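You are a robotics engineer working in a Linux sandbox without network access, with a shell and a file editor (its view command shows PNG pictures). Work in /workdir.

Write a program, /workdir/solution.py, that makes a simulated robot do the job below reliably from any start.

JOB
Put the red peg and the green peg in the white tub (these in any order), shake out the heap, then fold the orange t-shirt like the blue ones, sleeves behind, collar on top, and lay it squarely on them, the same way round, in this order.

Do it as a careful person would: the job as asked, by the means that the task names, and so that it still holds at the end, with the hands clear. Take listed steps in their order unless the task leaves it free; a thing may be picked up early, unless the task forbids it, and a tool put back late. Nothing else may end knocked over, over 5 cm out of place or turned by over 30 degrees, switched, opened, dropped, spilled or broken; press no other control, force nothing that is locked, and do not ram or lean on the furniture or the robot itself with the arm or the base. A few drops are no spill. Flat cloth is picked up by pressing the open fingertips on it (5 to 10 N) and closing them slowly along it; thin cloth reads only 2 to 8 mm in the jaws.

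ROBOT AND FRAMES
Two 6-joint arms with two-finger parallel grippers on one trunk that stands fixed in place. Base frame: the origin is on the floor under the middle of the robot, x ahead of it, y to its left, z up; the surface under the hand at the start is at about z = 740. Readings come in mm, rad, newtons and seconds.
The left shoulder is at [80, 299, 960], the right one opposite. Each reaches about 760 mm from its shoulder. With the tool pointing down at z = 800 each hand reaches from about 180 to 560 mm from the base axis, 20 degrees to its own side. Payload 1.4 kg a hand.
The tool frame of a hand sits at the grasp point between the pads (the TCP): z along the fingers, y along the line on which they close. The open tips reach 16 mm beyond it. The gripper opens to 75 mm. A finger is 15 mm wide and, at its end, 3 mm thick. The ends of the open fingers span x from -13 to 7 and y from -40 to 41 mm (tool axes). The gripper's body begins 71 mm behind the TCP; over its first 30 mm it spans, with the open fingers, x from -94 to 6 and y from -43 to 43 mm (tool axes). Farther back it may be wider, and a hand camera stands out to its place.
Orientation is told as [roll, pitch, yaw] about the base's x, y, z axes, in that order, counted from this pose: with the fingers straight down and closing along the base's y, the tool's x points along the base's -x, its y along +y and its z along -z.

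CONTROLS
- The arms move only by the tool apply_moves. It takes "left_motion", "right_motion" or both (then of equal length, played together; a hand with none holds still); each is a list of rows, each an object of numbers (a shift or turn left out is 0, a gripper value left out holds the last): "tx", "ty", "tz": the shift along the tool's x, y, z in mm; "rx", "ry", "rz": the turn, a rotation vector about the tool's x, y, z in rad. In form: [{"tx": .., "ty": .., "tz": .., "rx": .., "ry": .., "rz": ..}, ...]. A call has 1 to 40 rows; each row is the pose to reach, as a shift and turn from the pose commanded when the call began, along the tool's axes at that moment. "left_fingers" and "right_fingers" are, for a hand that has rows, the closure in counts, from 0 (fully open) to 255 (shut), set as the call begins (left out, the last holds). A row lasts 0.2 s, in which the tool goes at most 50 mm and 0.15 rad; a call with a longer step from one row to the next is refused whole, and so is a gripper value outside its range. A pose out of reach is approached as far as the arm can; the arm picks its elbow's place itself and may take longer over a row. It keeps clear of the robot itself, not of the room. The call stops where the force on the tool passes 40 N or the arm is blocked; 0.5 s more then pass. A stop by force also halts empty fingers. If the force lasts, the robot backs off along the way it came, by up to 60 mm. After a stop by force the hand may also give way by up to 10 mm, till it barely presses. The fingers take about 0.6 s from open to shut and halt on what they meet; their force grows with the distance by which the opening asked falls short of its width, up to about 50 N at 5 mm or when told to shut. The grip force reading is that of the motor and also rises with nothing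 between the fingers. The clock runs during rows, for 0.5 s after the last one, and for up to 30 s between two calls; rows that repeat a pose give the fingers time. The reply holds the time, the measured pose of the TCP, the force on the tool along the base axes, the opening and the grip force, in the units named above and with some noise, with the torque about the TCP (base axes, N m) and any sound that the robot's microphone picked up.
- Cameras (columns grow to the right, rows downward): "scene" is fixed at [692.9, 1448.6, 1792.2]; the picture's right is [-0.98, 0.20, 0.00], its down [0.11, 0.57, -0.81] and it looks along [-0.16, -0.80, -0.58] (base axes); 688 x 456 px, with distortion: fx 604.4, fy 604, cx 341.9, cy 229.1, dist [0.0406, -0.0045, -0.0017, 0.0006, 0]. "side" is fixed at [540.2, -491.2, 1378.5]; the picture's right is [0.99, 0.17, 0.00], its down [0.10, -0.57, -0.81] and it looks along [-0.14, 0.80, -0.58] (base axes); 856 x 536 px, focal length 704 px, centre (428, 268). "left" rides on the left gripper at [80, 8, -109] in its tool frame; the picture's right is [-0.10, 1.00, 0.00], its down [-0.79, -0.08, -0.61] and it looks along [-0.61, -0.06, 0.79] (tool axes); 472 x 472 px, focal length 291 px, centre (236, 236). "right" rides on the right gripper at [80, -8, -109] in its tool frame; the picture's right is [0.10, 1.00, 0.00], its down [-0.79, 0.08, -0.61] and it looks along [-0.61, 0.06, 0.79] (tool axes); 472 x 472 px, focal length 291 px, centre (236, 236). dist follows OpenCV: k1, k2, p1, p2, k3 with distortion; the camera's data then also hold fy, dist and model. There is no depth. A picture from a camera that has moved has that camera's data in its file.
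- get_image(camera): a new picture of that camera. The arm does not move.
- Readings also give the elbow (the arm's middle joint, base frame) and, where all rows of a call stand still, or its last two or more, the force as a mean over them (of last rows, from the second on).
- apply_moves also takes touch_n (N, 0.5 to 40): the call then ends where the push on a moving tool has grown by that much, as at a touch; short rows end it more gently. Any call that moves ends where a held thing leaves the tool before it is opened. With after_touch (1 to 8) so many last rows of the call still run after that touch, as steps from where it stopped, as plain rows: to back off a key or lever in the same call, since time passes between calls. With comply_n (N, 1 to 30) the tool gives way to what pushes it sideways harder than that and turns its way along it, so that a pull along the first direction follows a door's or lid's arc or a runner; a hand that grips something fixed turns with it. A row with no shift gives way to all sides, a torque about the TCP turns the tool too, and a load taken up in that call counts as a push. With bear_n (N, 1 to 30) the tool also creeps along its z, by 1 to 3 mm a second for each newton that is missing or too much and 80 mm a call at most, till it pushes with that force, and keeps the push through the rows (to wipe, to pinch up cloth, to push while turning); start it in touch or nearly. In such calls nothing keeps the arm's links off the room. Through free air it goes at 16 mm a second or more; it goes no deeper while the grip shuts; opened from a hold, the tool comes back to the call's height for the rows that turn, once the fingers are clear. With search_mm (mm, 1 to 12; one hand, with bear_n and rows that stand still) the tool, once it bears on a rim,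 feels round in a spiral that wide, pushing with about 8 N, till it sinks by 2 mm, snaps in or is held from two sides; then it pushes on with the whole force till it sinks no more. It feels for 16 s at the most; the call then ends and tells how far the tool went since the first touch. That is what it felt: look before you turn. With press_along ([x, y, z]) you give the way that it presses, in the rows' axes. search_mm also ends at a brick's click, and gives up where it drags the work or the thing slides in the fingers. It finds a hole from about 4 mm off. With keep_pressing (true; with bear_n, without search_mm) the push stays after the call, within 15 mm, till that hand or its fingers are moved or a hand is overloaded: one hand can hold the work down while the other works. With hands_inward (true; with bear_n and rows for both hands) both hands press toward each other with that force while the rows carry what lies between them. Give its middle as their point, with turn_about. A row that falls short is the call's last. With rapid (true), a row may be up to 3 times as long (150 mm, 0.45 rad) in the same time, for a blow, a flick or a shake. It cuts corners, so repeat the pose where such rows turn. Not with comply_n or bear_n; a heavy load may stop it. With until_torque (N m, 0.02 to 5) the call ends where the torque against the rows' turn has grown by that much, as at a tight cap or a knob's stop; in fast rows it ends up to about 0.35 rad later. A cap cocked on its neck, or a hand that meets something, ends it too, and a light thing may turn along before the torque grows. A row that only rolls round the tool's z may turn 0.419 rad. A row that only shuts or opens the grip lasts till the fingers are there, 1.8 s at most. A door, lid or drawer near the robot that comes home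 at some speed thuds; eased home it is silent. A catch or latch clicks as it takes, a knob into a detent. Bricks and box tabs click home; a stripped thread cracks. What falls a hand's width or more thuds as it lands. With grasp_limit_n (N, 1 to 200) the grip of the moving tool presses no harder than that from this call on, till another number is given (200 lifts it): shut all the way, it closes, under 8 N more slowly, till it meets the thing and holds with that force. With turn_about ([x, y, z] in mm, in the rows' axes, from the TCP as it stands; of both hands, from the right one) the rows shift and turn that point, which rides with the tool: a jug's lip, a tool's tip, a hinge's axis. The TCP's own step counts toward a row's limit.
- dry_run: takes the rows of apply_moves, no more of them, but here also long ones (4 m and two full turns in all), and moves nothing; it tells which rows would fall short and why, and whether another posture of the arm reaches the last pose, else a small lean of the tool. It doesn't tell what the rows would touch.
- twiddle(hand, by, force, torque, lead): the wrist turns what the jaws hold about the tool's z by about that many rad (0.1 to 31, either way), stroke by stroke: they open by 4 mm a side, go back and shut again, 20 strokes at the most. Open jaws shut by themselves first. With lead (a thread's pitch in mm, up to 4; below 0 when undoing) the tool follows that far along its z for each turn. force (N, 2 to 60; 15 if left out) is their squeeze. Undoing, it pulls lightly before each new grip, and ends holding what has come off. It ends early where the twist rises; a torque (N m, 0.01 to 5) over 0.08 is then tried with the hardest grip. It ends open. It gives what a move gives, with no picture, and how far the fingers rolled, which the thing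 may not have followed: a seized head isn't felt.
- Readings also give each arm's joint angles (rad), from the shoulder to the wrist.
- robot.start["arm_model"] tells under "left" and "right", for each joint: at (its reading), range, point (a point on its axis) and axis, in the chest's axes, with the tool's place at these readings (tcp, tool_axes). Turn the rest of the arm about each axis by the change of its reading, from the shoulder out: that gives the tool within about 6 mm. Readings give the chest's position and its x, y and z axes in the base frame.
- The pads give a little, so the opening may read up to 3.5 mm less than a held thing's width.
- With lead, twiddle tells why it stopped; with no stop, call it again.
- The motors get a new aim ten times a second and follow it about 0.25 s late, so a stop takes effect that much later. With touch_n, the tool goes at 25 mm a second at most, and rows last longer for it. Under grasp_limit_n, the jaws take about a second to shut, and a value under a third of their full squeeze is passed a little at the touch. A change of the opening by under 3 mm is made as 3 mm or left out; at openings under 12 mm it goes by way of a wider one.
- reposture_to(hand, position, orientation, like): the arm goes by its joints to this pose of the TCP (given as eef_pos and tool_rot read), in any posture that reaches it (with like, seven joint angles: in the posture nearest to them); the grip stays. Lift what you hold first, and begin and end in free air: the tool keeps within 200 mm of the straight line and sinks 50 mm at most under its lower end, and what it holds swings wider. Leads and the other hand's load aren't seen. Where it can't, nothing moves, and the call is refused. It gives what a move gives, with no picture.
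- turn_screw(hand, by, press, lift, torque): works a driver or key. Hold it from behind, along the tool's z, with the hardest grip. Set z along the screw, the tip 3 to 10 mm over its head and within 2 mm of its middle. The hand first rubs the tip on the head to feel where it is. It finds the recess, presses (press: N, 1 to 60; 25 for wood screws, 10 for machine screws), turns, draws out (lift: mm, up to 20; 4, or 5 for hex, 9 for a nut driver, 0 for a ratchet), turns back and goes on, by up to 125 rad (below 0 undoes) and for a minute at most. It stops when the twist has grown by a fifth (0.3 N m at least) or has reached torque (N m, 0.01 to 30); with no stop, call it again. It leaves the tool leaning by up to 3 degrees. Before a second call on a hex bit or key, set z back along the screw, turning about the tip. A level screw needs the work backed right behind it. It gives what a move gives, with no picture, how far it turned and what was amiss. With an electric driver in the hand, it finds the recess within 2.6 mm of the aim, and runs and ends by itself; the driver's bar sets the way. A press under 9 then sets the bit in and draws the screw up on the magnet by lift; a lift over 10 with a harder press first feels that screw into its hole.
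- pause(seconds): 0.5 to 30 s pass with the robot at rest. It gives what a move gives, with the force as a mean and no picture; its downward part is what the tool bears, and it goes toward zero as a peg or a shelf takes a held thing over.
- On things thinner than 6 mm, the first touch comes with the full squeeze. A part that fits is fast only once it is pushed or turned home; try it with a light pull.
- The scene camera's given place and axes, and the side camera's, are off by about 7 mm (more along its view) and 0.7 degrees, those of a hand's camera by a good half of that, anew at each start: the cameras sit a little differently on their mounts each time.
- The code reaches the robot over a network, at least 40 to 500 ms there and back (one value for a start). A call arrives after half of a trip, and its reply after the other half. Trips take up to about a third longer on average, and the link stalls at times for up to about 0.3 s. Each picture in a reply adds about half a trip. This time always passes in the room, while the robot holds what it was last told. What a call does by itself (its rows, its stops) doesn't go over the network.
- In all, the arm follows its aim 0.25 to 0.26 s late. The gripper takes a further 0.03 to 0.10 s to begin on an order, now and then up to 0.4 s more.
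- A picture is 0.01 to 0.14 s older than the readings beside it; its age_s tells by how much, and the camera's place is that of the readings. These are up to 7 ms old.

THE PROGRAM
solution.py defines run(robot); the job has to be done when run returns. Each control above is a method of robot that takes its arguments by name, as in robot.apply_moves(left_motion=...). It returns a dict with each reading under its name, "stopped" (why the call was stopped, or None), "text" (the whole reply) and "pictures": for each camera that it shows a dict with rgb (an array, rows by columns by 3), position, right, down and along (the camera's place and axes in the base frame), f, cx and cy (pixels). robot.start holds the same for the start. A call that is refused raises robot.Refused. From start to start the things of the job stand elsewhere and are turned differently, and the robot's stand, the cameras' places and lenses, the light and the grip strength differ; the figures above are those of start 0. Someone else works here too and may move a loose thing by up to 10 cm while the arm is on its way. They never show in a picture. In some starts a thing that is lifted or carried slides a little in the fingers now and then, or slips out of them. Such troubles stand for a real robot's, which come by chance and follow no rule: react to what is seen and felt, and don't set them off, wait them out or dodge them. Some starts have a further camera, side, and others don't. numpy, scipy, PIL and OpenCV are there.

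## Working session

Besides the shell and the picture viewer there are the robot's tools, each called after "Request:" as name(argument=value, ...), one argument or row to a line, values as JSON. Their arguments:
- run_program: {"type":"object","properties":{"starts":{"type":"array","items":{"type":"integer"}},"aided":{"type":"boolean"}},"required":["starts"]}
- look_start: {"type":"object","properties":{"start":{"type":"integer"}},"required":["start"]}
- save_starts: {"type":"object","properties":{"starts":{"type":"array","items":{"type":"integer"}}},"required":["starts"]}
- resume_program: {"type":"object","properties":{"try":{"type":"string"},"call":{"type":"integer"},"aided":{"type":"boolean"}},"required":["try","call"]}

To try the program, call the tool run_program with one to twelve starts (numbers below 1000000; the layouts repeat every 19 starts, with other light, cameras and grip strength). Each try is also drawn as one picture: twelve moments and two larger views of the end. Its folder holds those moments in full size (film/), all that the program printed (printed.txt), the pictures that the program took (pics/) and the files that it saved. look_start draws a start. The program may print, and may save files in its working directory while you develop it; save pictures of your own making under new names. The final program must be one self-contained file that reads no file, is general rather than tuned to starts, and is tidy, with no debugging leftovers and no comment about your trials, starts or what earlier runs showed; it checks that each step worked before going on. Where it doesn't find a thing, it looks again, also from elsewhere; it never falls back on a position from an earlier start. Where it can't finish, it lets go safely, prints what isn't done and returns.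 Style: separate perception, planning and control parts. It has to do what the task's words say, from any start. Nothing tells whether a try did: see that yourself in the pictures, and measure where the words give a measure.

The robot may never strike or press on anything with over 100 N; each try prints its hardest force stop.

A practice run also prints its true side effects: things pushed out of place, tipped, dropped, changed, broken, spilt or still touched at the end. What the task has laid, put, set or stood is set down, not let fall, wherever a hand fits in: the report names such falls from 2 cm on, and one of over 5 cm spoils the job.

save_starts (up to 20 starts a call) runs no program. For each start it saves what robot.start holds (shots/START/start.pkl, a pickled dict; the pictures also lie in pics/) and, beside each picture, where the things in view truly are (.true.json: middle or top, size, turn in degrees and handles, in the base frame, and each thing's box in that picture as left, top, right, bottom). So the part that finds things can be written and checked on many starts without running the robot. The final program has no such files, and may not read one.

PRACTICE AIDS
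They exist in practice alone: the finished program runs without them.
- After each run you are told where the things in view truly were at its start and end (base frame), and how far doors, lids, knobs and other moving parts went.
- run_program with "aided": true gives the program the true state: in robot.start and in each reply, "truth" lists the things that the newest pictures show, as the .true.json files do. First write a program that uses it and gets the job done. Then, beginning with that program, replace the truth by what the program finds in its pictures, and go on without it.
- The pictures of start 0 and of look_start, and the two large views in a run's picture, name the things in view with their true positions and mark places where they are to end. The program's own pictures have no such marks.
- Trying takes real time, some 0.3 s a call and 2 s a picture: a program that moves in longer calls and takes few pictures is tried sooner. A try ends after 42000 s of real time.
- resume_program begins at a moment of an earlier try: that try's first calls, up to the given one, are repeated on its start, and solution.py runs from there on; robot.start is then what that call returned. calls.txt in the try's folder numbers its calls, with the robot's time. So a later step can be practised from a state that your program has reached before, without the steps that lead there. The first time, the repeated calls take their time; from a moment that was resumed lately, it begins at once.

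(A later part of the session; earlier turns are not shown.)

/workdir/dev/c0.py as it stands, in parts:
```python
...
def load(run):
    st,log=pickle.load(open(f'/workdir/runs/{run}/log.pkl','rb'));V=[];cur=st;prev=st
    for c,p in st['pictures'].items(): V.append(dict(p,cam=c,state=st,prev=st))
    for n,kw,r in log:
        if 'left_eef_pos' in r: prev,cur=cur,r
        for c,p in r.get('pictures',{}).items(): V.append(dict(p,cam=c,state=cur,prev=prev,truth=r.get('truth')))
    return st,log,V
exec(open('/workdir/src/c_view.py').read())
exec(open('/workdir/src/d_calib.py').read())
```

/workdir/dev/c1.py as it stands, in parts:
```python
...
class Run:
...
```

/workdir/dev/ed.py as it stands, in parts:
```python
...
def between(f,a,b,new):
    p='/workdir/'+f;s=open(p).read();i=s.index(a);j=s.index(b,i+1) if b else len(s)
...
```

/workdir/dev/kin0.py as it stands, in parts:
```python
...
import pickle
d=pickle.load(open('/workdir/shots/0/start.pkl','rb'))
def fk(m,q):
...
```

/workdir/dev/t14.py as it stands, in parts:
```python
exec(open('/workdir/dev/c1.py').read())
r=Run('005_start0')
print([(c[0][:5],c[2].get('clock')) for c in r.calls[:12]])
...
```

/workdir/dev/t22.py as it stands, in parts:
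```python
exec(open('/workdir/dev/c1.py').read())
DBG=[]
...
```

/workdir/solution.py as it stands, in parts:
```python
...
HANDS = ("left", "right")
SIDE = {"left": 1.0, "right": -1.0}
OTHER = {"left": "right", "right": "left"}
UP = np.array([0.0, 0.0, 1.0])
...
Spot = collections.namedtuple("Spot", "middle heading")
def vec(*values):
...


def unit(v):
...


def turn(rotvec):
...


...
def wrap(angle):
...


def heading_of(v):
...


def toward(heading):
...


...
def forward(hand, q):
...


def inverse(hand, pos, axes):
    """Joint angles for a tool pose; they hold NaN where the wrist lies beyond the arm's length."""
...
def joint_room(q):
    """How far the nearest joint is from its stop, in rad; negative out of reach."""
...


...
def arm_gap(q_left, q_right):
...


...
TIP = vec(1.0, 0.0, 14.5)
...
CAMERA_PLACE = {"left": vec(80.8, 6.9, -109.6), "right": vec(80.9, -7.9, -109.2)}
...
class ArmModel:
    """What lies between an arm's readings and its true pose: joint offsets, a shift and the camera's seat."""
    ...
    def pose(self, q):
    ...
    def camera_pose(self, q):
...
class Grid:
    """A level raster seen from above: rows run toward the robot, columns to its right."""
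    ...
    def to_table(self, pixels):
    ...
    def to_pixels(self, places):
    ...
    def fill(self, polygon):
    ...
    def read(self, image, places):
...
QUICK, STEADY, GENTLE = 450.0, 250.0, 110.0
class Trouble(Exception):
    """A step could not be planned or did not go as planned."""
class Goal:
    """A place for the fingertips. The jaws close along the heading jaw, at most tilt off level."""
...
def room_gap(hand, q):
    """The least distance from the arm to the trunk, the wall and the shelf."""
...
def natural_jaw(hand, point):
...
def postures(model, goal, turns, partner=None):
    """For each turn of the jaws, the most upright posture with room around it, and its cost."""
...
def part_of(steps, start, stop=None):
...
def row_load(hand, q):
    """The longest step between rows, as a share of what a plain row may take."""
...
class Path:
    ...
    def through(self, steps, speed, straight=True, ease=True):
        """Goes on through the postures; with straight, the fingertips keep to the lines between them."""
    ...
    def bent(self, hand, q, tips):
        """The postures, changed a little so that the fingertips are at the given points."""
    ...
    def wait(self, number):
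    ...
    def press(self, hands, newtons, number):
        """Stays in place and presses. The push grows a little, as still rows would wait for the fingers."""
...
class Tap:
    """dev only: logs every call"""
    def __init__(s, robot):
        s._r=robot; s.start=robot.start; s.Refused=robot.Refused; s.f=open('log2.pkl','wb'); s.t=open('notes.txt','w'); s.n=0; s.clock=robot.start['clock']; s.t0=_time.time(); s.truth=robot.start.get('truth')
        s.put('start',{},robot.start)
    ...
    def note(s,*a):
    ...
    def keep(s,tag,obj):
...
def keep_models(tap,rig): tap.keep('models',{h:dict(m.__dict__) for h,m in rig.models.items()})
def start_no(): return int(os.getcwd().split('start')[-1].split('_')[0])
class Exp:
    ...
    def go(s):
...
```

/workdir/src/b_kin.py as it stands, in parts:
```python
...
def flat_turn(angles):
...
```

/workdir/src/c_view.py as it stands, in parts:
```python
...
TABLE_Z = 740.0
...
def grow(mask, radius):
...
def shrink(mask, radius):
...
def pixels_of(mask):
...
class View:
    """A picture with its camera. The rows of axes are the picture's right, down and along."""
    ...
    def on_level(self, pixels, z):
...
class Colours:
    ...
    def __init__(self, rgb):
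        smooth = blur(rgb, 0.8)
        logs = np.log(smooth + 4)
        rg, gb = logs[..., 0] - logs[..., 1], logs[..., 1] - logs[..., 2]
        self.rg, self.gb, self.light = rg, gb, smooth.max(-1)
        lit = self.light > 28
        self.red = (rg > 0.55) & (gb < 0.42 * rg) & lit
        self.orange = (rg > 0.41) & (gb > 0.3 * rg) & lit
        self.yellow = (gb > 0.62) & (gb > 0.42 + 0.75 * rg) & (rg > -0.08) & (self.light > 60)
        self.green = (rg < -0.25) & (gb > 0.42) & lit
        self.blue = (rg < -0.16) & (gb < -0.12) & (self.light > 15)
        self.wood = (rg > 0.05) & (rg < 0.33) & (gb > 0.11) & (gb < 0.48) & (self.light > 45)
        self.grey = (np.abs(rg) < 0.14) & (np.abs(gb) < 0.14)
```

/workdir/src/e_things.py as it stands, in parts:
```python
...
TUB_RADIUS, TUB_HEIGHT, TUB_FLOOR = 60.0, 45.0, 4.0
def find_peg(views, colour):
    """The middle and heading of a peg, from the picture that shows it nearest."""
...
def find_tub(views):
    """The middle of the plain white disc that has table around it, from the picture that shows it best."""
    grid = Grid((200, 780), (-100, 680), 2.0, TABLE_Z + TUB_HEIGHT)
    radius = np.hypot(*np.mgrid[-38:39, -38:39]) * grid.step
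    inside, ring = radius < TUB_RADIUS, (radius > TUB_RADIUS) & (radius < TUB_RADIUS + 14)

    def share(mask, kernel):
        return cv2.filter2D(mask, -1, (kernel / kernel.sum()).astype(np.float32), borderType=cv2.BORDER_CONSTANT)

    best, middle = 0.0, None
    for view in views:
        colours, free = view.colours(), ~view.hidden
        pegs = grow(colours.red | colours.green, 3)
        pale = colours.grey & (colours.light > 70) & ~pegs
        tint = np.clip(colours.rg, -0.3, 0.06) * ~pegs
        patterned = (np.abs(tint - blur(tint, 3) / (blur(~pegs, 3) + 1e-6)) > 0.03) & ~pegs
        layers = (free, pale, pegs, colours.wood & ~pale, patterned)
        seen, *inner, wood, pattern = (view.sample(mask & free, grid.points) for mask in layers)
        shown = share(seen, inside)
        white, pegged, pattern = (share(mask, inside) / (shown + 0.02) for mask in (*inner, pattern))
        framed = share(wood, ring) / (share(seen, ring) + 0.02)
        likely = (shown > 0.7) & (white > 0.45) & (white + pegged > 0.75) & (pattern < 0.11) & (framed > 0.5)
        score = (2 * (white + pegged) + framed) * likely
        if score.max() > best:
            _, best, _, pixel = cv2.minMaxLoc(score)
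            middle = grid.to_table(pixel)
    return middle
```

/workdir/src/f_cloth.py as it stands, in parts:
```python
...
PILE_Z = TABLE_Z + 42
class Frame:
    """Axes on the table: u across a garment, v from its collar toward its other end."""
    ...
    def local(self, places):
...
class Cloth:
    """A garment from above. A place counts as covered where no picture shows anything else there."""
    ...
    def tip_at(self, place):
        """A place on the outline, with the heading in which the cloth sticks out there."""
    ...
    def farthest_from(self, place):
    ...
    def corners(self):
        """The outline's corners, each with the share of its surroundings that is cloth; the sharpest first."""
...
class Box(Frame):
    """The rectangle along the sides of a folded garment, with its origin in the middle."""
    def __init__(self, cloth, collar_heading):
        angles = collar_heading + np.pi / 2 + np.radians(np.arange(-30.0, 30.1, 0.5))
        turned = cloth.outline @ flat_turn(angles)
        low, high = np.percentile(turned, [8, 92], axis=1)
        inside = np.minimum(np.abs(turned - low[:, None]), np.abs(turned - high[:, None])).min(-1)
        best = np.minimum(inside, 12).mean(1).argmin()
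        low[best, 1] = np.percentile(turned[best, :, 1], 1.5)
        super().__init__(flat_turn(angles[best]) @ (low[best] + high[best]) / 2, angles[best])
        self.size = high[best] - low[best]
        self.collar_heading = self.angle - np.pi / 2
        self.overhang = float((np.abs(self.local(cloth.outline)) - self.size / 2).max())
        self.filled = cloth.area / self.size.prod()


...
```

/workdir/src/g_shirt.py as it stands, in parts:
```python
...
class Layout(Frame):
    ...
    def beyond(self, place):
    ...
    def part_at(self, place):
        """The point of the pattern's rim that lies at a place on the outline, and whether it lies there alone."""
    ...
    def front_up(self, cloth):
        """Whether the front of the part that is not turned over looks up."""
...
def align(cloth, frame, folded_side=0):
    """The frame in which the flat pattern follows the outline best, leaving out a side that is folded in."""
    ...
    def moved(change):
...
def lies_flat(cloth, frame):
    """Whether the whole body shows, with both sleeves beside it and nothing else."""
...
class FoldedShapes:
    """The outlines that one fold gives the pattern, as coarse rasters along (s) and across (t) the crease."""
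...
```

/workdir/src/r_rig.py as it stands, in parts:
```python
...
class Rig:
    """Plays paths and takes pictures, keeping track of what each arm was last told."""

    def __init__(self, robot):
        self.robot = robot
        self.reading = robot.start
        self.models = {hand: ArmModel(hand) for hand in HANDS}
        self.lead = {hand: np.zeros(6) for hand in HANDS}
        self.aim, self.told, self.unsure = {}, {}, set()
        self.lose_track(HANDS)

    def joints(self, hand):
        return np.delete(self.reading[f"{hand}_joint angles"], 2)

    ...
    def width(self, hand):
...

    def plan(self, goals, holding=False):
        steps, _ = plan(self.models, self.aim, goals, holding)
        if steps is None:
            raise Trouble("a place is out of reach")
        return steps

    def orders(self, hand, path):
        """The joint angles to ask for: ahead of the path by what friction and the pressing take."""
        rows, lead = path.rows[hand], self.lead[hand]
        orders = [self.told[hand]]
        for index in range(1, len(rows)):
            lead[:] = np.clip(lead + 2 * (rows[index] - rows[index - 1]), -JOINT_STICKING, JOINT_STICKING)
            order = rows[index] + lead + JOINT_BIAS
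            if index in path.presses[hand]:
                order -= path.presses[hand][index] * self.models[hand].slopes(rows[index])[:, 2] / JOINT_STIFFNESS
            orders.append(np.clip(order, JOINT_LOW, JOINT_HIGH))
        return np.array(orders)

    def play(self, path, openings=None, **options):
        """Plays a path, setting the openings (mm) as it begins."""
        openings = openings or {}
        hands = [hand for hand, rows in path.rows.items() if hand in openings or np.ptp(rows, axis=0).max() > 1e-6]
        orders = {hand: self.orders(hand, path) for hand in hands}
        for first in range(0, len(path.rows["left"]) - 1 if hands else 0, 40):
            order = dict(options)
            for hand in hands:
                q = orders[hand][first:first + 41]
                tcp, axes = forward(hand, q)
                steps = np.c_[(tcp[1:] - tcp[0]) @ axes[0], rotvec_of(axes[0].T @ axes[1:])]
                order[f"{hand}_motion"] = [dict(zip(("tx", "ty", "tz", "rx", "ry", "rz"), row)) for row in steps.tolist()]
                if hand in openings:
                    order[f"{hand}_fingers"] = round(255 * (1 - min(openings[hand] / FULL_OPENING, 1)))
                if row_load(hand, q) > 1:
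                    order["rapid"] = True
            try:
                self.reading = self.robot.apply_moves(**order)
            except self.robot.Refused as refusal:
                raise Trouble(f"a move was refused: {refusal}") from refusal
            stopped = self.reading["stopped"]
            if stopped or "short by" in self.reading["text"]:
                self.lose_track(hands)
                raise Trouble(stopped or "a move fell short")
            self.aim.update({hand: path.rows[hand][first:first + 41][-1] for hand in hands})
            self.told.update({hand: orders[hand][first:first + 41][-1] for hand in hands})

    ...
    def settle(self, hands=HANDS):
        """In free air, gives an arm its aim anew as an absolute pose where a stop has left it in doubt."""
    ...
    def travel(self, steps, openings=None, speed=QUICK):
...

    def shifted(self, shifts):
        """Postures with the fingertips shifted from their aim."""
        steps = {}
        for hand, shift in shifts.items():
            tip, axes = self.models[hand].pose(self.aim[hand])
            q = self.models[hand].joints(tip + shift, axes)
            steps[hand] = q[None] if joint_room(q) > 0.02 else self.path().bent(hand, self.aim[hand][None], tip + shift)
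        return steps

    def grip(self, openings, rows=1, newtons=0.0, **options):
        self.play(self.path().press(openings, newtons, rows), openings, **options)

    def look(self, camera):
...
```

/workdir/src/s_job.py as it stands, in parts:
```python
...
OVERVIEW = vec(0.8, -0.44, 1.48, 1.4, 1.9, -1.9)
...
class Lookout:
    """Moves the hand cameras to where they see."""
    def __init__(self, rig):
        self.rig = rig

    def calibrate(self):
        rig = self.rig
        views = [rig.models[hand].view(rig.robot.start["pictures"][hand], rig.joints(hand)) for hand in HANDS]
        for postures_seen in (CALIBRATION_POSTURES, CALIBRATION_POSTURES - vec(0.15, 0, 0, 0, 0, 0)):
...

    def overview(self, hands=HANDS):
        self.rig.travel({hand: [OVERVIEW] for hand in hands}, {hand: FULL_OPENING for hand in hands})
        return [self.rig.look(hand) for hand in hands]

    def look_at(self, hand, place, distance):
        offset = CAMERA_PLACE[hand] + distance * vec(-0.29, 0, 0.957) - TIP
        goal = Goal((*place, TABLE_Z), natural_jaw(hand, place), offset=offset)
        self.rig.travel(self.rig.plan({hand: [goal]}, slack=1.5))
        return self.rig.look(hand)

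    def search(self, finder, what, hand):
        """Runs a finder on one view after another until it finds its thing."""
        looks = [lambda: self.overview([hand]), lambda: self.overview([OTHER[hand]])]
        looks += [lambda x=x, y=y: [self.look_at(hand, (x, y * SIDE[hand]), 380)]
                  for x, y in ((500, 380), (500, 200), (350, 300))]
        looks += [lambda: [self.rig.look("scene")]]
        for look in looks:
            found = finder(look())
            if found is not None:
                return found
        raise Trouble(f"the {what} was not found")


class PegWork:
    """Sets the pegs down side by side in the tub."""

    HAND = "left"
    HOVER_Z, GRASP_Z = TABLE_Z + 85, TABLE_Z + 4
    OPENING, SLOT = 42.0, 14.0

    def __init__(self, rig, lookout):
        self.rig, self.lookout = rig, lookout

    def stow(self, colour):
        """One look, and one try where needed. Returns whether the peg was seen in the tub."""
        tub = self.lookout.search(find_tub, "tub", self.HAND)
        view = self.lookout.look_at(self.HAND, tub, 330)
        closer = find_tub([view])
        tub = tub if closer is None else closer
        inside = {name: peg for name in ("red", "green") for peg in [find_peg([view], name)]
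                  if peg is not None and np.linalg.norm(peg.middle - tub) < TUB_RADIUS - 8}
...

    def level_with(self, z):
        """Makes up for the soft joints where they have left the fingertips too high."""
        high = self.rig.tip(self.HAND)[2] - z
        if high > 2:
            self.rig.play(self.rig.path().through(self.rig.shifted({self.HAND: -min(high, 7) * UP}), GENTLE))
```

```bash
cd /workdir; cat > src/n_moves.py <<'E'


# ---------------------------------------------------------------- planning: where to take the shirt and how to move it
PINCH_OPENING, PINCH_INSET = 44.0, 12.0
LAY_START_X, LAY_END_X, SHAKE_X, TRAIL_X = 725.0, 298.0, 470.0, 400.0
SHAKE_HEIGHT, SHAKE_STROKE = 510.0, 95.0
Grip = collections.namedtuple("Grip", "tip part")


def over(place, height):
    return vec(*place, TABLE_Z + height)


def pinch_goal(tip, inset, slack=np.pi / 2, height=0.0):
    return Goal(over(tip.middle - inset * toward(tip.heading), height + 1), tip.heading, slack)


def held_place(tip, inset):
    """The place of the cloth from which it hangs after a pinch: where the inner finger comes down."""
    return tip.middle - (inset + 0.4 * PINCH_OPENING) * toward(tip.heading)


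def cross(a, b):
    return a[..., 0] * b[..., 1] - a[..., 1] * b[..., 0]


def is_sideways(a, b):
    return a[0] * b[0] > 100 ** 2 and abs(a[1] - b[1]) > 150


def opening_value(a, b):
    """How well the shirt hangs open between two points of its pattern."""
    along = (PATTERN_POINTS - a) @ unit(b - a)
    below = (cross(unit(b - a), PATTERN_POINTS - a) > 0).mean()
    beside = ((along < -20) | (along > np.linalg.norm(b - a) + 20)).mean()
    return max(below, 1 - below) - 0.6 * beside + 0.3 * is_sideways(a, b)


def grip_pairs(cloth, layout):
    """Pairs of corners by which to hold the shirt up, the most promising first."""
    ranked = []
    for pair in itertools.combinations(cloth.corners()[:7], 2):
        (a, share_a), (b, share_b) = pair
        apart, blunt = np.linalg.norm(a.middle - b.middle), share_a + share_b
        if apart < 130:
            continue
        if layout.misfit < 0.25:
            (part_a, alone_a), (part_b, alone_b) = layout.part_at(a.middle), layout.part_at(b.middle)
            value = opening_value(part_a, part_b) + 0.25 * (int(alone_a) + int(alone_b)) - 0.8 * blunt
        else:
            part_a = part_b = None
            value = (apart + 1.5 * max(layout.beyond(a.middle), layout.beyond(b.middle))) / 500 - 2 * blunt
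        ranked.append((value, (Grip(a, part_a), Grip(b, part_b))))
    return [pair for _, pair in sorted(ranked, key=lambda entry: -entry[0])]


def ends_front_up(cloth, layout, grips):
    left, right = (grips[hand].part for hand in HANDS)
    return left is not None and layout.front_up(cloth) == (cross(right - left, PATTERN_MIDDLE - left) > 0)


class Spread:
    """The shirt is held up between both hands, shaken, and drawn onto the table toward the robot."""

    def __init__(self, grips, lane):
        self.tips = {hand: grip.tip for hand, grip in grips.items()}
        left, right = (grips[hand].part for hand in HANDS)
        self.span, self.centre, self.leads = 490.0, lane, dict.fromkeys(HANDS, 0.0)
        if left is not None:
            self.span = np.linalg.norm(left - right)
            self.centre -= (PATTERN_MIDDLE - (left + right) / 2) @ unit(left - right)
        if left is not None and is_sideways(left, right):
            self.leads = {"left": np.clip(0.7 * (abs(left[0]) - abs(right[0])), 0, 56),
                          "right": np.clip(0.7 * (abs(right[0]) - abs(left[0])), 0, 56)}
            self.span = abs(left[1] - right[1]) + TUNE["span"]
        swing = wrap(np.pi / 2 - heading_of(self.tips["left"].middle - self.tips["right"].middle))
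        self.jaws = {hand: np.pi * round((tip.heading + swing) / np.pi) for hand, tip in self.tips.items()}

    def goal(self, hand, x, height, sway):
        return Goal(over((x, self.centre + SIDE[hand] * self.span / 2), height), self.jaws[hand], 1.6, sway=sway)

    def lifting(self, hand):
        """Half way up, the top and the bottom of the shake."""
        tip = self.tips[hand]
        top, low = (self.goal(hand, SHAKE_X, SHAKE_HEIGHT + self.leads[hand] - dip, 0.75) for dip in (0, SHAKE_STROKE))
        place = 0.6 * tip.middle + 0.4 * top.point[:2]
        return [Goal(over(place, 220), 0.6 * tip.heading + 0.4 * top.jaw, 1.6, sway=0.5), top, low]

    def laying(self, hand):
        lead = self.leads[hand]
        return [self.goal(hand, LAY_START_X, 410 + lead, 1.5), self.goal(hand, 540, 220 + lead, 0.5),
                self.goal(hand, 395 - 0.4 * lead, 80 + 0.7 * lead, 0.25), self.goal(hand, LAY_END_X - lead, 20, 0.5)]


def trail_goals(hand, tip, lane):
    """One hand lifts the shirt, shakes it, and draws it out along the table toward its own side."""
    side = SIDE[hand]
    points = [over(0.6 * tip.middle + 0.4 * vec(TRAIL_X, lane), 280), over((TRAIL_X + 20, lane), 590),
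              over((TRAIL_X + 20, lane), 590 - SHAKE_STROKE), over((TRAIL_X, lane - 190 * side), 500),
              over((TRAIL_X, lane + 215 * side), 110)]
    return [Goal(point, natural_jaw(hand, point), 0.6) for point in points]


def fold_goals(tip, inset, line, landing, draw=0.0):
    """Takes a corner over a fold line (a place on it, and the heading toward the corner).

    With draw, the corner is first lifted where it is, which pulls the cloth and its fold line that far after it."""
    outward, held = toward(line.heading), held_place(tip, inset)
    jaw = tip.heading + wrap(line.heading - tip.heading)
    reach = (held - line.middle) @ outward
    foot = held - (reach - draw) * outward
    goals = [pinch_goal(tip, inset)]
    goals[0].jaw = jaw
    if draw:
        goals.append(Goal(goals[0].point + 130 * UP - 8 * vec(*outward, 0), jaw, 1.6, sway=0.25))
    goals.append(Goal(over(foot, 0.85 * reach + 6), jaw, 1.4, 0.15, 0.5))
    return goals + [Goal(over(foot - (reach - landing / 2) * outward, landing), jaw, 1.4, 0.35, 0.5)]


def carry_goals(packet, tip, pile):
    """The folded shirt, held by its fold, is lifted, turned, and laid on the pile with its collar leading."""
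    length, ahead = packet.size[1], toward(pile.collar_heading)
    jaw = tip.heading + wrap(pile.collar_heading - tip.heading)
    end = pile.origin - (length / 2 - TUNE["end"]) * ahead
    top = PILE_Z - TABLE_Z
    start = tip.middle - 0.5 * length * toward(tip.heading)
    return [Goal(over(start, length + 20), tip.heading, 0.6, sway=0.5),
            Goal(over((start + pile.origin) / 2, top + length + 45), (tip.heading + jaw) / 2, 0.6, sway=0.5),
            Goal(over(end + (length + 25) * ahead, top + length + 30), jaw, sway=1.25),
            Goal(over(end + 0.55 * length * ahead, top + 0.55 * length + 14), jaw, tilt=0.25, sway=0.5),
            Goal(over(end + 0.2 * length * ahead, top + 0.2 * length + 30), jaw, tilt=0.5, sway=0.5),
            Goal(over(end, top + 20), jaw, tilt=TUNE["tilt"], sway=0.75)]
E
cat > src/t_shirt.py <<'E'


# ---------------------------------------------------------------- control: the t-shirt
class ClothHands:
    """Pinches cloth up and lets it go."""

    HOVER, CREEP_FROM, CREEP = 75.0, 20.0, 55.0
    PRESS, EMPTY = 6.0, 1.6

    def __init__(self, rig):
        self.rig = rig

    def pinch(self, steps, opening=PINCH_OPENING):
        """Pinches in the first of the postures."""
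        rig = self.rig
        down = part_of(steps, 0, 1)
        path = rig.path().travel(rig.backed_off(down, self.HOVER))
        path.through(rig.backed_off(down, self.CREEP_FROM), 150, ease=False).through(down, self.CREEP, ease=False)
        rig.play(path.press(down, self.PRESS / 2, 1).press(down, self.PRESS, 1), dict.fromkeys(down, opening))
        path = rig.path().press(down, self.PRESS + 0.5, 4).through(rig.backed_off(down, 15), GENTLE)
        rig.play(path, dict.fromkeys(down, 0))
        self.check_hold(down)

    def holds(self, hand):
        return self.EMPTY < self.rig.width(hand) < 32

    def check_hold(self, hands):
        if not all(self.holds(hand) for hand in hands):
            raise Trouble("the cloth is not between the fingers")

    def release(self, hands, shift=(0, 0)):
        """Opens the fingers, takes them up and away, and returns to where the cameras see the table."""
        rig = self.rig
        path = rig.path().wait(2).through(rig.shifted({hand: vec(*shift, 12) for hand in hands}), GENTLE, ease=False)
        path.through(rig.backed_off({hand: path.rows[hand][-1:] for hand in hands}, 60), STEADY, ease=False)
        rig.play(path.travel({hand: [OVERVIEW] for hand in hands}), dict.fromkeys(hands, PINCH_OPENING))
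        rig.settle(hands)

    @staticmethod
    def shake(path, steps):
        """Goes up through the first two postures, then jerks between the second and the third."""
        path.through(part_of(steps, 0, 2), 380)
        for index in (2, 1, 2, 1):
            path.through(part_of(steps, index, index + 1), 2000, ease=False)
        return path


class ShirtWork:
    """Opens the heap out front down, folds it, and lays it on the pile."""

    INSETS = PINCH_INSET + 13.0 * np.arange(5)

    def __init__(self, rig, lookout, lane, pile):
        self.rig, self.lookout, self.lane, self.pile = rig, lookout, lane, pile
        self.hands, self.shapes = ClothHands(rig), FoldedShapes()

    def survey(self):
        return Cloth(self.lookout.overview())

    def best_plan(self, options):
        """Of some options (goals, extra cost, label), the postures and label of the cheapest that is in reach."""
        planned = [(*self.rig.try_plan(goals), extra, label) for goals, extra, label in options]
        steps, _, _, label = min(planned, key=lambda entry: entry[1] + entry[2])
        return steps, label

    def open_out(self):
        """Shakes and lays the shirt until it lies flat and front down. Returns how it then lies."""
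        laid, guesses = False, 0
        for _ in range(TUNE["rounds"]):
            cloth = self.survey()
            layout = self.shapes.fit(cloth)
            frame = align(cloth, layout)
            if cloth.print_place is None and lies_flat(cloth, frame):
                return cloth, frame
            guesses = guesses + 1 if layout.misfit >= 0.25 else 0
            try:
                if not laid or cloth.area < 42e3 or guesses > 2:
                    guesses = 0
                    self.shake_out(cloth)
                else:
                    self.lay_again(cloth, layout)
                laid = True
            except Trouble as trouble:
                print(trouble)
                self.put_down()
        raise Trouble("the t-shirt did not come to lie flat")

    def shake_out(self, cloth):
        """One hand lifts the shirt by a corner and shakes it; the other then takes what hung lowest."""
        rig = self.rig
        for tip, _ in cloth.corners() + [(cloth.farthest_from(vec(900, self.lane)), 1)]:
            steps, holder = self.best_plan([({hand: [pinch_goal(tip, PINCH_INSET, 1.0)]}, 0, hand) for hand in HANDS])
            if steps:
                break
        else:
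            raise Trouble("the t-shirt is out of reach")
        self.hands.pinch(steps)
        steps = rig.plan({holder: trail_goals(holder, tip, self.lane)})
        path = self.hands.shake(rig.path(), steps)
        rig.play(path.through(part_of(steps, 3, 4), 330).through(part_of(steps, 4), 330))
        taker, held = OTHER[holder], rig.tip(holder)[:2]
        tip = Cloth([rig.look(taker)]).farthest_from(held + (0, 150 * SIDE[holder]))
        self.hands.pinch(rig.plan({taker: [pinch_goal(tip, PINCH_INSET - 4)]}))
        grips = {hand: Grip(Spot(rig.tip(hand)[:2], rig.jaw(hand)), None) for hand in HANDS}
        spread = Spread(grips, self.lane)
        self.lay(spread, rig.plan({hand: spread.lifting(hand) for hand in HANDS}, holding=True))

    def lay_again(self, cloth, layout):
        for pair, inset in itertools.product(grip_pairs(cloth, layout)[:4], self.INSETS[:4]):
            options = []
            for grips in (dict(zip(HANDS, pair)), dict(zip(HANDS, pair[::-1]))):
                spread = Spread(grips, self.lane)
                if grips["left"].tip.middle[1] > grips["right"].tip.middle[1] - 90:
                    goals = {hand: [pinch_goal(grips[hand].tip, inset)] + spread.lifting(hand) for hand in HANDS}
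                    options.append((goals, 1.5 * ends_front_up(cloth, layout, grips), spread))
            steps, spread = self.best_plan(options)
            if steps:
                self.hands.pinch(steps)
                return self.lay(spread, part_of(steps, 1))
        return self.shake_out(cloth)

    def lay(self, spread, lifting):
        rig = self.rig
        rig.play(self.hands.shake(rig.path(), lifting))
        self.hands.check_hold(HANDS)
        spread.span = min(spread.span, rig.tip("left")[1] - rig.tip("right")[1] + 5)
        steps = rig.plan({hand: spread.laying(hand) for hand in HANDS}, holding=True)
        rig.play(rig.path().through(part_of(steps, 0, 1), 350).through(part_of(steps, 1), 330))
        self.hands.release(HANDS)

    def fold(self, tips, line, landing, draw=0.0):
        """Both hands take two corners over a fold line."""
        for insets in sorted(itertools.product(self.INSETS, self.INSETS[:2]), key=lambda pair: pair[0] + 3 * pair[1]):
            tracks = [fold_goals(tip, inset, line, landing, draw) for tip, inset in zip(tips, insets)]
            steps, _ = self.best_plan([(dict(zip(hands, tracks)), 0, None) for hands in (HANDS, HANDS[::-1])])
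            if steps:
                break
        else:
            raise Trouble("a fold is out of reach")
        self.hands.pinch(steps)
        path = self.rig.path()
        if draw:
            path.through(part_of(steps, 1, 2), 160).wait(1)
        self.rig.play(path.through(part_of(steps, -2), 150))
        self.hands.release(HANDS, -20 * toward(line.heading))

    def fold_side(self, cloth, frame, side, half_width, draw=0.0):
        u, v = (frame.local(cloth.outline) * (side, 1)).T
        tips = [cloth.tip_at(cloth.outline[score.argmax()]) for score in (u - 0.3 * np.abs(v - 60), u + v)]
        line = Spot(frame.place((side * half_width, 0)), heading_of(side * frame.axes[:, 0]))
        self.fold(tips, line, 16, draw)

    def fold_hem(self, cloth, strip):
        u, v = strip.local(cloth.places).T
        apart = strip.size[0] / 2 - 26
        outward = strip.collar_heading + np.pi
        tips = [Spot(strip.place((at, v[np.abs(u - at) < 6].max())), outward) for at in (apart, -apart)]
        self.fold(tips, Spot(strip.place((0, TUNE["hem"])), outward), 28)

    def fold_up(self, cloth, frame):
        near = -int(np.sign(frame.axes[0, 0]))
        half_width = self.pile.size[0] / 2 + TUNE["half"]
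        self.fold_side(cloth, frame, near, half_width, TUNE["draw"])
        cloth = self.survey()
        frame = align(cloth, Frame(frame.place((near * TUNE["draw"], 0)), frame.angle), near)
        self.fold_side(cloth, frame, -near, half_width)
        cloth = self.survey()
        strip = Box(cloth, frame.angle - np.pi / 2)
        self.fold_hem(cloth, strip)
        cloth = self.survey()
        return cloth, Box(cloth, strip.collar_heading)

    def stack(self, cloth, packet):
        rig, hand = self.rig, "right"
        u, v = packet.local(cloth.places).T
        tip = Spot(packet.place((0, v[np.abs(u) < 8].max())), packet.collar_heading + np.pi)
        steps = rig.plan({hand: [pinch_goal(tip, TUNE["bite"], 0.2)] + carry_goals(packet, tip, self.pile)})
        self.hands.pinch(steps, 2 * TUNE["bite"] + 26)
        rig.play(rig.path().through(part_of(steps, 1, 4), 160))
        rig.look("left"); rig.look("scene")
        self.hands.check_hold([hand])
        rig.play(rig.path().through(part_of(steps, 4), 130))
        self.hands.release([hand], -22 * toward(self.pile.collar_heading))

    def put_down(self):
        """Lowers whatever the hands still hold onto the table, and lets go."""
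        rig = self.rig
        high = [hand for hand in HANDS if self.hands.holds(hand) and rig.tip(hand)[2] > TABLE_Z + 70]
        if high:
            points = {hand: over((TRAIL_X, self.lane + 140 * SIDE[hand]), 60) for hand in high}
            goals = {hand: [Goal(point, rig.jaw(hand), 1.6, sway=0.5)] for hand, point in points.items()}
            idle = {hand: [OVERVIEW] for hand in HANDS if hand not in high}
            if idle:
                rig.travel(idle)
            rig.travel(rig.plan(goals), speed=STEADY)
        self.hands.release([hand for hand in HANDS if np.abs(rig.aim[hand] - OVERVIEW).max() > 0.05] or HANDS)
E
cat > /tmp/p.py <<'E'
import sys;sys.path.insert(0,'dev');from ed import *
sub('src/e_things.py','(framed > 0.5)','(framed > 0.6)','(shown > 0.7)','(shown > 0.85)')
sub('src/c_view.py','self.green = (rg < -0.25) & (gb > 0.42) & lit','self.green = ndimage.binary_propagation((rg < -0.3) & (gb > 0.46) & lit, mask=(rg < -0.25) & (gb > 0.33) & lit)')
between('src/r_rig.py','    def plan(self','    def orders','''    def try_plan(self, goals, holding=False):
        return plan(self.models, self.aim, goals, holding, tuple(self.things.values()))

    def plan(self, goals, holding=False):
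        steps, _ = self.try_plan(goals, holding)
        if steps is None:
            raise Trouble("a place is out of reach")
        return steps

''')
sub('src/r_rig.py','self.aim, self.told, self.unsure = {}, {}, set()','self.aim, self.told, self.things, self.unsure = {}, {}, {}, set()')
between('src/r_rig.py','    def shifted','    def grip','''    def moved(self, hand, q, shift):
        """A posture like q, with the fingertips shifted."""
        tip, axes = self.models[hand].pose(q)
        exact = self.models[hand].joints(tip + shift, axes)
        return exact[None] if joint_room(exact) > 0.02 else self.path().bent(hand, q[None], tip + shift)

    def shifted(self, shifts):
        return {hand: self.moved(hand, self.aim[hand], shift) for hand, shift in shifts.items()}

    def backed_off(self, steps, height):
        """The first of the postures, raised, and drawn back a little along leaning fingers."""
        raised = {}
        for hand, q in steps.items():
            way = UP - self.models[hand].pose(q[0])[1][:, 2]
            raised[hand] = self.moved(hand, q[0], way * height / max(way[2], 1))
        return raised

''')
between('src/s_job.py','    def overview(self','    def level_with','''    def overview(self, hands=HANDS):
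        self.rig.travel({hand: [OVERVIEW] for hand in hands})
        return [self.rig.look(hand) for hand in hands]

    def look_at(self, hand, place, distance):
        offset = CAMERA_PLACE[hand] + distance * vec(-0.29, 0, 0.957) - TIP
        goal = Goal(over(place, 0), natural_jaw(hand, place), 1.5, offset=offset)
        self.rig.travel(self.rig.plan({hand: [goal]}))
        return self.rig.look(hand)

    def search(self, finder, what, hand, distance, hint=None):
        """Looks from one place after another until a finder's thing shows, and shows again from straight above.

        Returns the thing and that last view."""
        def guesses():
            if hint is not None:
                yield hint
            for views in (lambda: self.first_views, lambda: self.overview(), lambda: [self.rig.look("scene")]):
                found = finder(views())
                if found is not None:
                    yield found.middle
            yield from (vec(x, y * SIDE[hand]) for x in (480, 380) for y in (380, 240, 480, 100))

        for place in guesses():
            for _ in range(2):
                view = self.look_at(hand, place, distance)
                found = finder([view])
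                if found is None or np.linalg.norm(found.middle - place) < 70:
                    break
                place = found.middle
            if found is not None:
                return found, view
        raise Trouble(f"the {what} was not found")


class PegWork:
    """Sets the pegs down side by side in the tub."""

    HAND = "left"
    HOVER_Z, GRASP_Z = TABLE_Z + 85, TABLE_Z + 4
    OPENING, SLOT = 42.0, 14.0

    def __init__(self, rig, lookout):
        self.rig, self.lookout, self.tub = rig, lookout, None

    def stow(self, colour):
        """One look, and one try where needed. Returns whether the peg was seen in the tub."""
        tub, view = self.lookout.search(find_tub, "tub", self.HAND, 330, self.tub)
        self.tub = tub.middle
        inside = {name: peg for name in ("red", "green") for peg in [find_peg([view], name)]
                  if peg is not None and np.linalg.norm(peg.middle - self.tub) < TUB_RADIUS - 8}
        if colour in inside:
            return True
        finder = functools.partial(find_peg, colour=colour)
        self.pick(colour, finder([view]) or self.lookout.search(finder, f"{colour} peg", self.HAND, 330)[0])
        self.place(next(iter(inside.values()), None))
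        return False

    def pick(self, colour, peg):
        rig, hand = self.rig, self.HAND
        for _ in range(4):
            jaw = peg.heading + np.pi / 2
            steps = rig.plan({hand: [Goal((*peg.middle, z), jaw, 0.6, sway=0.17) for z in (self.HOVER_Z, self.GRASP_Z)]})
            rig.travel(steps, {hand: self.OPENING})
            before, peg = peg, find_peg([rig.look(hand)], colour)
            if peg is None:
                raise Trouble(f"the {colour} peg is no longer there")
            if np.linalg.norm(peg.middle - before.middle) < 8 and abs(np.sin(peg.heading - before.heading)) < 0.2:
                break
        down = rig.path().bent(hand, steps[hand][1:], vec(*peg.middle, self.GRASP_Z))
        rig.play(rig.path().through({hand: down}, GENTLE))
        self.level_with(self.GRASP_Z)
        rig.grip({hand: 0}, rows=5, grasp_limit_n=20)
        if not 6 < rig.width(hand) < 32:
            rig.grip({hand: self.OPENING})
            raise Trouble(f"the {colour} peg was missed")
        rig.play(rig.path().through(rig.shifted({hand: 80 * UP}), STEADY))

    def place(self, neighbour):
        rig, hand = self.rig, self.HAND
        jaw = natural_jaw(hand, self.tub)
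        if neighbour is not None:
            jaw = neighbour.heading + np.pi / 2
            jaw += np.pi * (toward(jaw) @ (neighbour.middle - self.tub) > 0)
        self.tub = self.lookout.search(find_tub, "tub", hand, 300, self.tub)[0].middle
        slot = self.tub + self.SLOT * toward(jaw)
        rest = self.GRASP_Z + TUB_FLOOR
        steps = rig.plan({hand: [Goal((*slot, z), jaw, 0.6, sway=0.17) for z in (self.HOVER_Z, rest)]})
        rig.play(rig.path().travel(steps, STEADY).wait(1).through(part_of(steps, 1), GENTLE))
        self.level_with(rest)
        rig.grip({hand: rig.width(hand) + 12}, grasp_limit_n=200)
        rig.play(rig.path().through(part_of(steps, 0, 1), GENTLE))

''')
sub('src/s_job.py','''        self.rig = rig

    def calibrate(self):
        rig = self.rig
        views = [''','''        self.rig, self.first_views = rig, []

    def calibrate(self):
        rig, views = self.rig, self.first_views
        views += [''')
sub('src/e_things.py','middle = grid.to_table(pixel)\n    return middle','found = Spot(grid.to_table(pixel), 0.0)\n    return found','best, middle = 0.0, None','best, found = 0.0, None','The middle of the plain','The plain')
sub('src/f_cloth.py','''        self.size = high[best] - low[best]
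''','''        self.middle, self.size = self.origin, high[best] - low[best]
''')
E
python3 /tmp/p.py
cat > dev/spy.py <<'E'


TUNE=dict(span=5,end=10,tilt=0.75,rounds=7,hem=8,half=0,draw=46,bite=14)
def fmt(x):
    if isinstance(x,Box): return 'Box(%s %s %d over %.0f fill %.2f)'%(x.origin.round(),x.size.round(),np.degrees(wrap(x.collar_heading)),x.overhang,x.filled)
    if isinstance(x,Layout): return 'Lay(%s %d m%.2f)'%(x.origin.round(),np.degrees(wrap(x.angle)),x.misfit)
    if isinstance(x,Frame): return 'Frame(%s %d)'%(x.origin.round(),np.degrees(wrap(x.angle)))
    if isinstance(x,Cloth): return 'Cloth(%d%s)'%(x.area/100,'' if x.print_place is None else ' sun')
    if isinstance(x,Spot): return 'Spot(%s %d)'%(x.middle.round(),np.degrees(wrap(x.heading)))
    if isinstance(x,Spread): return 'Spread(%d y%d %s)'%(x.span,x.centre,[round(v) for v in x.leads.values()])
    if isinstance(x,(list,tuple)): return '['+' '.join(map(fmt,x))+']'
    if isinstance(x,dict): return '{'+','.join(k[0] for k in x)+'}'
    if isinstance(x,float): return '%.1f'%x
    return str(x)[:30]
def spy(tap,rig):
    def wrapm(cls,name,after=None,quiet=False):
        fn=getattr(cls,name)
        def w(self,*a,**k):
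            if not quiet: tap.note(name,*map(fmt,a))
            try: r=fn(self,*a,**k)
            except Trouble as t:
                if not getattr(t,'noted',0): tap.note('TROUBLE',name,t,rig.width('left'),rig.width('right')); t.noted=1
                raise
            if after: after(r,*a)
            return r
        setattr(cls,name,w)
    def keys():
        t=[t for t in tap.truth or [] if 'orange' in t['name']]
        return t[0] if t else None
    def pinched(r,steps,*a):
        o=[]
        for h,q in steps.items():
            p,ax=rig.models[h].pose(q[0]); o.append((h[0],p[:2].round().astype(int).tolist(),'jaw',round(np.degrees(heading_of(ax[:,1]))),'w',rig.width(h)))
            tap.keep('pinch',(h,p,ax[:,1],cnt[0]))
        tap.note('  pinched',*o)
    cnt=[0]; sv=ShirtWork.survey
    def survey(self,*a):
        cnt[0]+=1; tap.keep('tag','s%d'%cnt[0]); c=sv(self,*a); tap.keep('tag','x%d'%cnt[0]); k=keys()
        tap.note('S%d'%cnt[0],fmt(c),(k['lies_open'],k['top_z']) if k else ''); return c
    ShirtWork.survey=survey
    for n in ('shake_out','lay_again','lay','fold_side','fold_hem','stack','put_down','restack'):
        if hasattr(ShirtWork,n): wrapm(ShirtWork,n)
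    wrapm(ClothHands,'pinch',pinched,True); wrapm(PegWork,'stow',None,True)
E
cat > dev/e5.py <<'E'
def run(robot):
    tap=Tap(robot); rig=Rig(tap); look=Lookout(rig); pegs=PegWork(rig,look); n=start_no(); spy(tap,rig)
    TUNE.update(span=(-10,20)[n%2],bite=(10,20)[n//2%2],tilt=(0.75,0.25,0.5)[n//4%3]); tap.note(TUNE)
    try:
        look.calibrate(); keep_models(tap,rig)
        for colour in ('red','green'):
            for k in range(3):
                try:
                    if pegs.stow(colour): tap.note(colour,'in'); break
                except Trouble as t:
                    rig.play(rig.path().through(rig.shifted({'left':70*UP}),STEADY),grasp_limit_n=200)
        tap.keep('tag','pile'); pile=look.search(find_pile,'pile','right',500)[0]; tap.note(fmt(pile))
        rig.things={'pile':(pile.middle,155),'tub':(pegs.tub,80)}
        edge=max(pile.place(pile.size/2*c)[1] for c in ((1,1),(1,-1),(-1,1),(-1,-1)))
        lane=max(0,edge+250); tap.note('lane',round(lane),pegs.tub)
        w=ShirtWork(rig,look,lane,pile)
        w.stack(*w.fold_up(*w.open_out()))
        tap.keep('tag','end'); v=look.look_at('right',pile.middle,480); tap.note('END',fmt(Box(Cloth([v],z=PILE_Z+10),pile.collar_heading)))
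    except Exception:
        tap.note(traceback.format_exc()[-700:]); print('EXC')
E
cat > dev/fake.py <<'E'
# kinematic fake robot with a crude shirt: flat pattern that is folded by reflection / re-laid
import sys,os,pickle,time
os.makedirs('/tmp/f_start%s'%sys.argv[1],exist_ok=True);os.chdir('/tmp/f_start%s'%sys.argv[1])
exec(open('/workdir/dev/c1.py').read())
ref=Run('005_start0');N=int(sys.argv[1]);rng=np.random.default_rng(N)
exec(compile(open('/workdir/solution.py').read(),'/workdir/solution.py','exec'))
class Fake:
    class Refused(Exception): pass
    def __init__(s):
        s.start=pickle.load(open(f'/workdir/shots/0/start.pkl','rb')); s.r=dict(s.start); s.q={h:np.delete(s.r[h+'_joint angles'],2) for h in HANDS}; s.t=0
        s.g=Grid((100,920),(-700,520),2,745); s.uv=PATTERN_GRID.to_table(pixels_of(PATTERN_MASK)); s.P=(s.uv-PATTERN_MIDDLE)*0.4@flat_turn(rng.uniform(0,6.3)).T+(580,rng.uniform(-50,50)); s.sun=False; s.lays=0
        s.pile=Frame(vec(rng.uniform(455,505),rng.uniform(-430,-330)),np.radians(rng.uniform(-25,30)+90)); s.truth=None; s.held={}; s.top=0; s.gap=99
    def tip(s,h): return ArmModel(h).pose(s.q[h])[0]
    def let_go(s):
        now={h:s.tip(h)[:2] for h in s.held}
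        if len(now)==2 and s.top>400:
            s.lays+=1; y=np.mean([p[1] for p in now.values()])
            if s.lays==1:
                s.P=Frame(vec(200,y),-np.pi/2).place(s.uv); s.P[:,0]=295+np.abs(s.P[:,0]-295); s.sun=N%2==0
            else:
                left=now['left'][0]<now['right'][0]; a=np.radians(175 if left else 5)+rng.normal()*0.04; s.sun=s.lays==2 and N%3==0
                s.P=(s.uv-PATTERN_MIDDLE)@flat_turn(a).T+(445+rng.normal()*6,y+(60 if left else -60))
        elif len(now)==2:
            d=unit(sum(s.held[h]-now[h] for h in now)); m=np.mean([s.held[h]+now[h] for h in now],0)/2-13*d
            if d[0]<-.7: s.P=s.P+46*d; m=m+23*d
            b=(s.P-m)@d; s.P=s.P-2*np.maximum(b,0)[:,None]*d
        elif now: s.P=s.pile.place(np.mgrid[-90:90:2,-110:110:2].reshape(2,-1).T)
        s.held={}; s.top=0
    def apply_moves(s,**kw):
        if any(kw.get(h+'_fingers',255)<255 for h in s.held): s.let_go()
        QQ={h:s.q[h][None] for h in HANDS}
        for h in HANDS:
            if h+'_motion' not in kw: continue
            if kw.get(h+'_fingers')==255: s.held[h]=s.tip(h)[:2]
            p,R=forward(h,s.q[h]); n=len(kw[h+'_motion']); Q=[s.q[h]]
            for row in kw[h+'_motion']:
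                v=list(row.values()); q=inverse(h,p+R@v[:3],R@turn(v[3:])); assert joint_room(q)>-1e-6,q; Q.append(q)
            assert row_load(h,np.array(Q))<=(3.05 if kw.get('rapid') else 1.02),row_load(h,np.array(Q))
            if room_gap(h,np.array(Q)).min()<0: print('ROOM',round(s.t),room_gap(h,np.array(Q)).min())
            s.q[h]=q; s.r[h+'_joint angles']=np.insert(q,2,0); QQ[h]=np.array(Q)
            if h in s.held: s.top=max(s.top,s.tip(h)[2]-740)
            if h+'_fingers' in kw: s.r[h+'_width']=max(4,75-75*kw[h+'_fingers']/255)
        if arm_gap(QQ['left'],QQ['right']).min()<0: print('ARMS',round(s.t),arm_gap(QQ['left'],QQ['right']).min())
        s.t+=n*.2+.8; s.r['clock']=s.t
        if len(sys.argv)>2: print('move',n,[k for k in kw if 'motion' not in k],[s.tip(h).round().astype(int).tolist() for h in HANDS])
        s.r['stopped']=None; return dict(s.r,pictures={})
    def reposture_to(s,**kw): return dict(s.r,pictures={})
    def get_image(s,camera):
        s.t+=.4;p=dict(s.start['pictures'][camera])
        if camera in HANDS:
            pos,ax=ArmModel(camera).camera_pose(s.q[camera]); p.update(position=pos,right=ax[0],down=ax[1],along=ax[2])
        v=View(camera,p);H,W=v.rgb.shape[:2];px=np.dstack(np.meshgrid(np.arange(W),np.arange(H)));im=np.zeros((H,W,3),np.uint8)+np.uint8((160,135,108))
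        def paint(m,z,c):
            uv=s.g.to_pixels(v.on_level(px,z)).astype(np.float32); im[cv2.remap(m.astype(np.uint8),uv[...,0],uv[...,1],cv2.INTER_NEAREST)>0]=c
        def dots(P):
            m=np.zeros(s.g.shape,bool);k=s.g.to_pixels(P).round().astype(int);m[k[:,1],k[:,0]]=1;return shrink(grow(m,2),2)
        paint(s.g.fill(s.pile.place([(-88,106),(88,106),(88,-92),(54,-106),(0,-94),(-54,-106),(-88,-92)])),776,(70,120,190))
        on=s.P[:,1].mean()<-280
        paint(dots(s.P),792 if on else 745,(200,100,62))
        if s.sun: paint(dots(s.P[np.linalg.norm(s.uv-PRINT_PLACE,axis=1)<25]),745,(230,210,70))
        if on: paint(dots(s.P[np.linalg.norm(s.P-s.pile.place((0,65)),axis=1)<25]),792,(230,210,70))
        p['rgb']=im; return dict(stopped=None,text='',pictures={camera:p},truth=s.truth)
def cal(self):
    for h in HANDS: self.rig.models[h].hidden=ref.models[h].hidden
    self.first_views+=self.overview()
def stow(s,c): s.tub=vec(520,400); return True
Lookout.calibrate=cal; PegWork.stow=stow
t=time.time();run(Fake());print(open('notes.txt').read()[-int(os.environ.get('L',2500)):],round(time.time()-t))
E
dev/build.sh dev/spy.py dev/e5.py; python3 dev/fake.py 0
```

```text
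ROOM 68 -0.37099564058550527
ROOM 73 -0.5102550440553841
ROOM 89 -0.4600372136271176
ROOM 94 -0.6388001291616376
ROOM 117 -22.0
ROOM 122 -2.508273593326294
ROOM 123 -22.0
ROOM 127 -12.062813905116684
ROOM 147 -5.1756420987630065
[0 0s 0m] {'span': -10, 'end': 10, 'tilt': 0.75, 'rounds': 7, 'hem': 8, 'half': 0, 'draw': 46, 'bite': 10}
[5 3s 0m] red in
[5 3s 0m] green in
[10 8s 0m] Box([ 456. -429.] [177. 211.] 19 over 2 fill 0.99)
[10 8s 0m] lane 0 [520. 400.]
[13 12s 0m] S1 Cloth(228) 
[13 12s 0m] shake_out Cloth(228)
[15 18s 0m]   pinched ('r', [607, -112], 'jaw', 95, 'w', 4)
[19 31s 0m]   pinched ('l', [612, 65], 'jaw', 57, 'w', 4)
[19 31s 0m] lay Spread(490 y0 [0, 0]) {l,r}
[24 44s 0m] S2 Cloth(1139 sun) 
[24 44s 0m] lay_again Cloth(1139 sun) Lay([203.  -8.] -88 m0.08)
[26 53s 0m]   pinched ('l', [615, 142], 'jaw', 43, 'w', 4) ('r', [384, 186], 'jaw', 31, 'w', 4)
[26 53s 0m] lay Spread(220 y67 [0, 34]) {l,r}
[31 67s 0m] S3 Cloth(1393 sun) 
[31 67s 0m] lay_again Cloth(1393 sun) Lay([ 490. -200.] 8 m0.10)
[33 75s 0m]   pinched ('l', [289, 201], 'jaw', 142, 'w', 4) ('r', [231, -98], 'jaw', 63, 'w', 4)
[33 75s 0m] lay Spread(330 y24 [0, 35]) {l,r}
[38 88s 0m] S4 Cloth(1387) 
[38 88s 0m] fold_side Cloth(1387) Frame([ 466. -239.] 7) -1 88.3 46
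[40 96s 0m]   pinched ('r', [234, -140], 'jaw', 41, 'w', 4) ('l', [272, 155], 'jaw', 7, 'w', 4)
[44 104s 0m] S5 Cloth(1067) 
[44 104s 0m] fold_side Cloth(1067) Frame([ 419. -244.] 7) 1 88.3
[46 110s 0m]   pinched ('r', [632, -93], 'jaw', 153, 'w', 4) ('l', [509, 186], 'jaw', 7, 'w', 4)
[50 116s 0m] S6 Cloth(684) 
[50 116s 0m] fold_hem Cloth(684) Box([387. -34.] [166. 422.] -82 over 3 fill 0.98)
[52 123s 0m]   pinched ('l', [419, 172], 'jaw', 97, 'w', 4) ('r', [306, 158], 'jaw', 131, 'w', 4)
[56 131s 0m] S7 Cloth(355) 
[56 131s 0m] stack Cloth(355) Box([ 400. -137.] [167. 216.] -82 over 2 fill 0.98)
[58 138s 0m]   pinched ('r', [387, -39], 'jaw', 98, 'w', 4)
[65 156s 0m] END Box([ 459. -429.] [178. 219.] 19 over 2 fill 1.01)
 6
```

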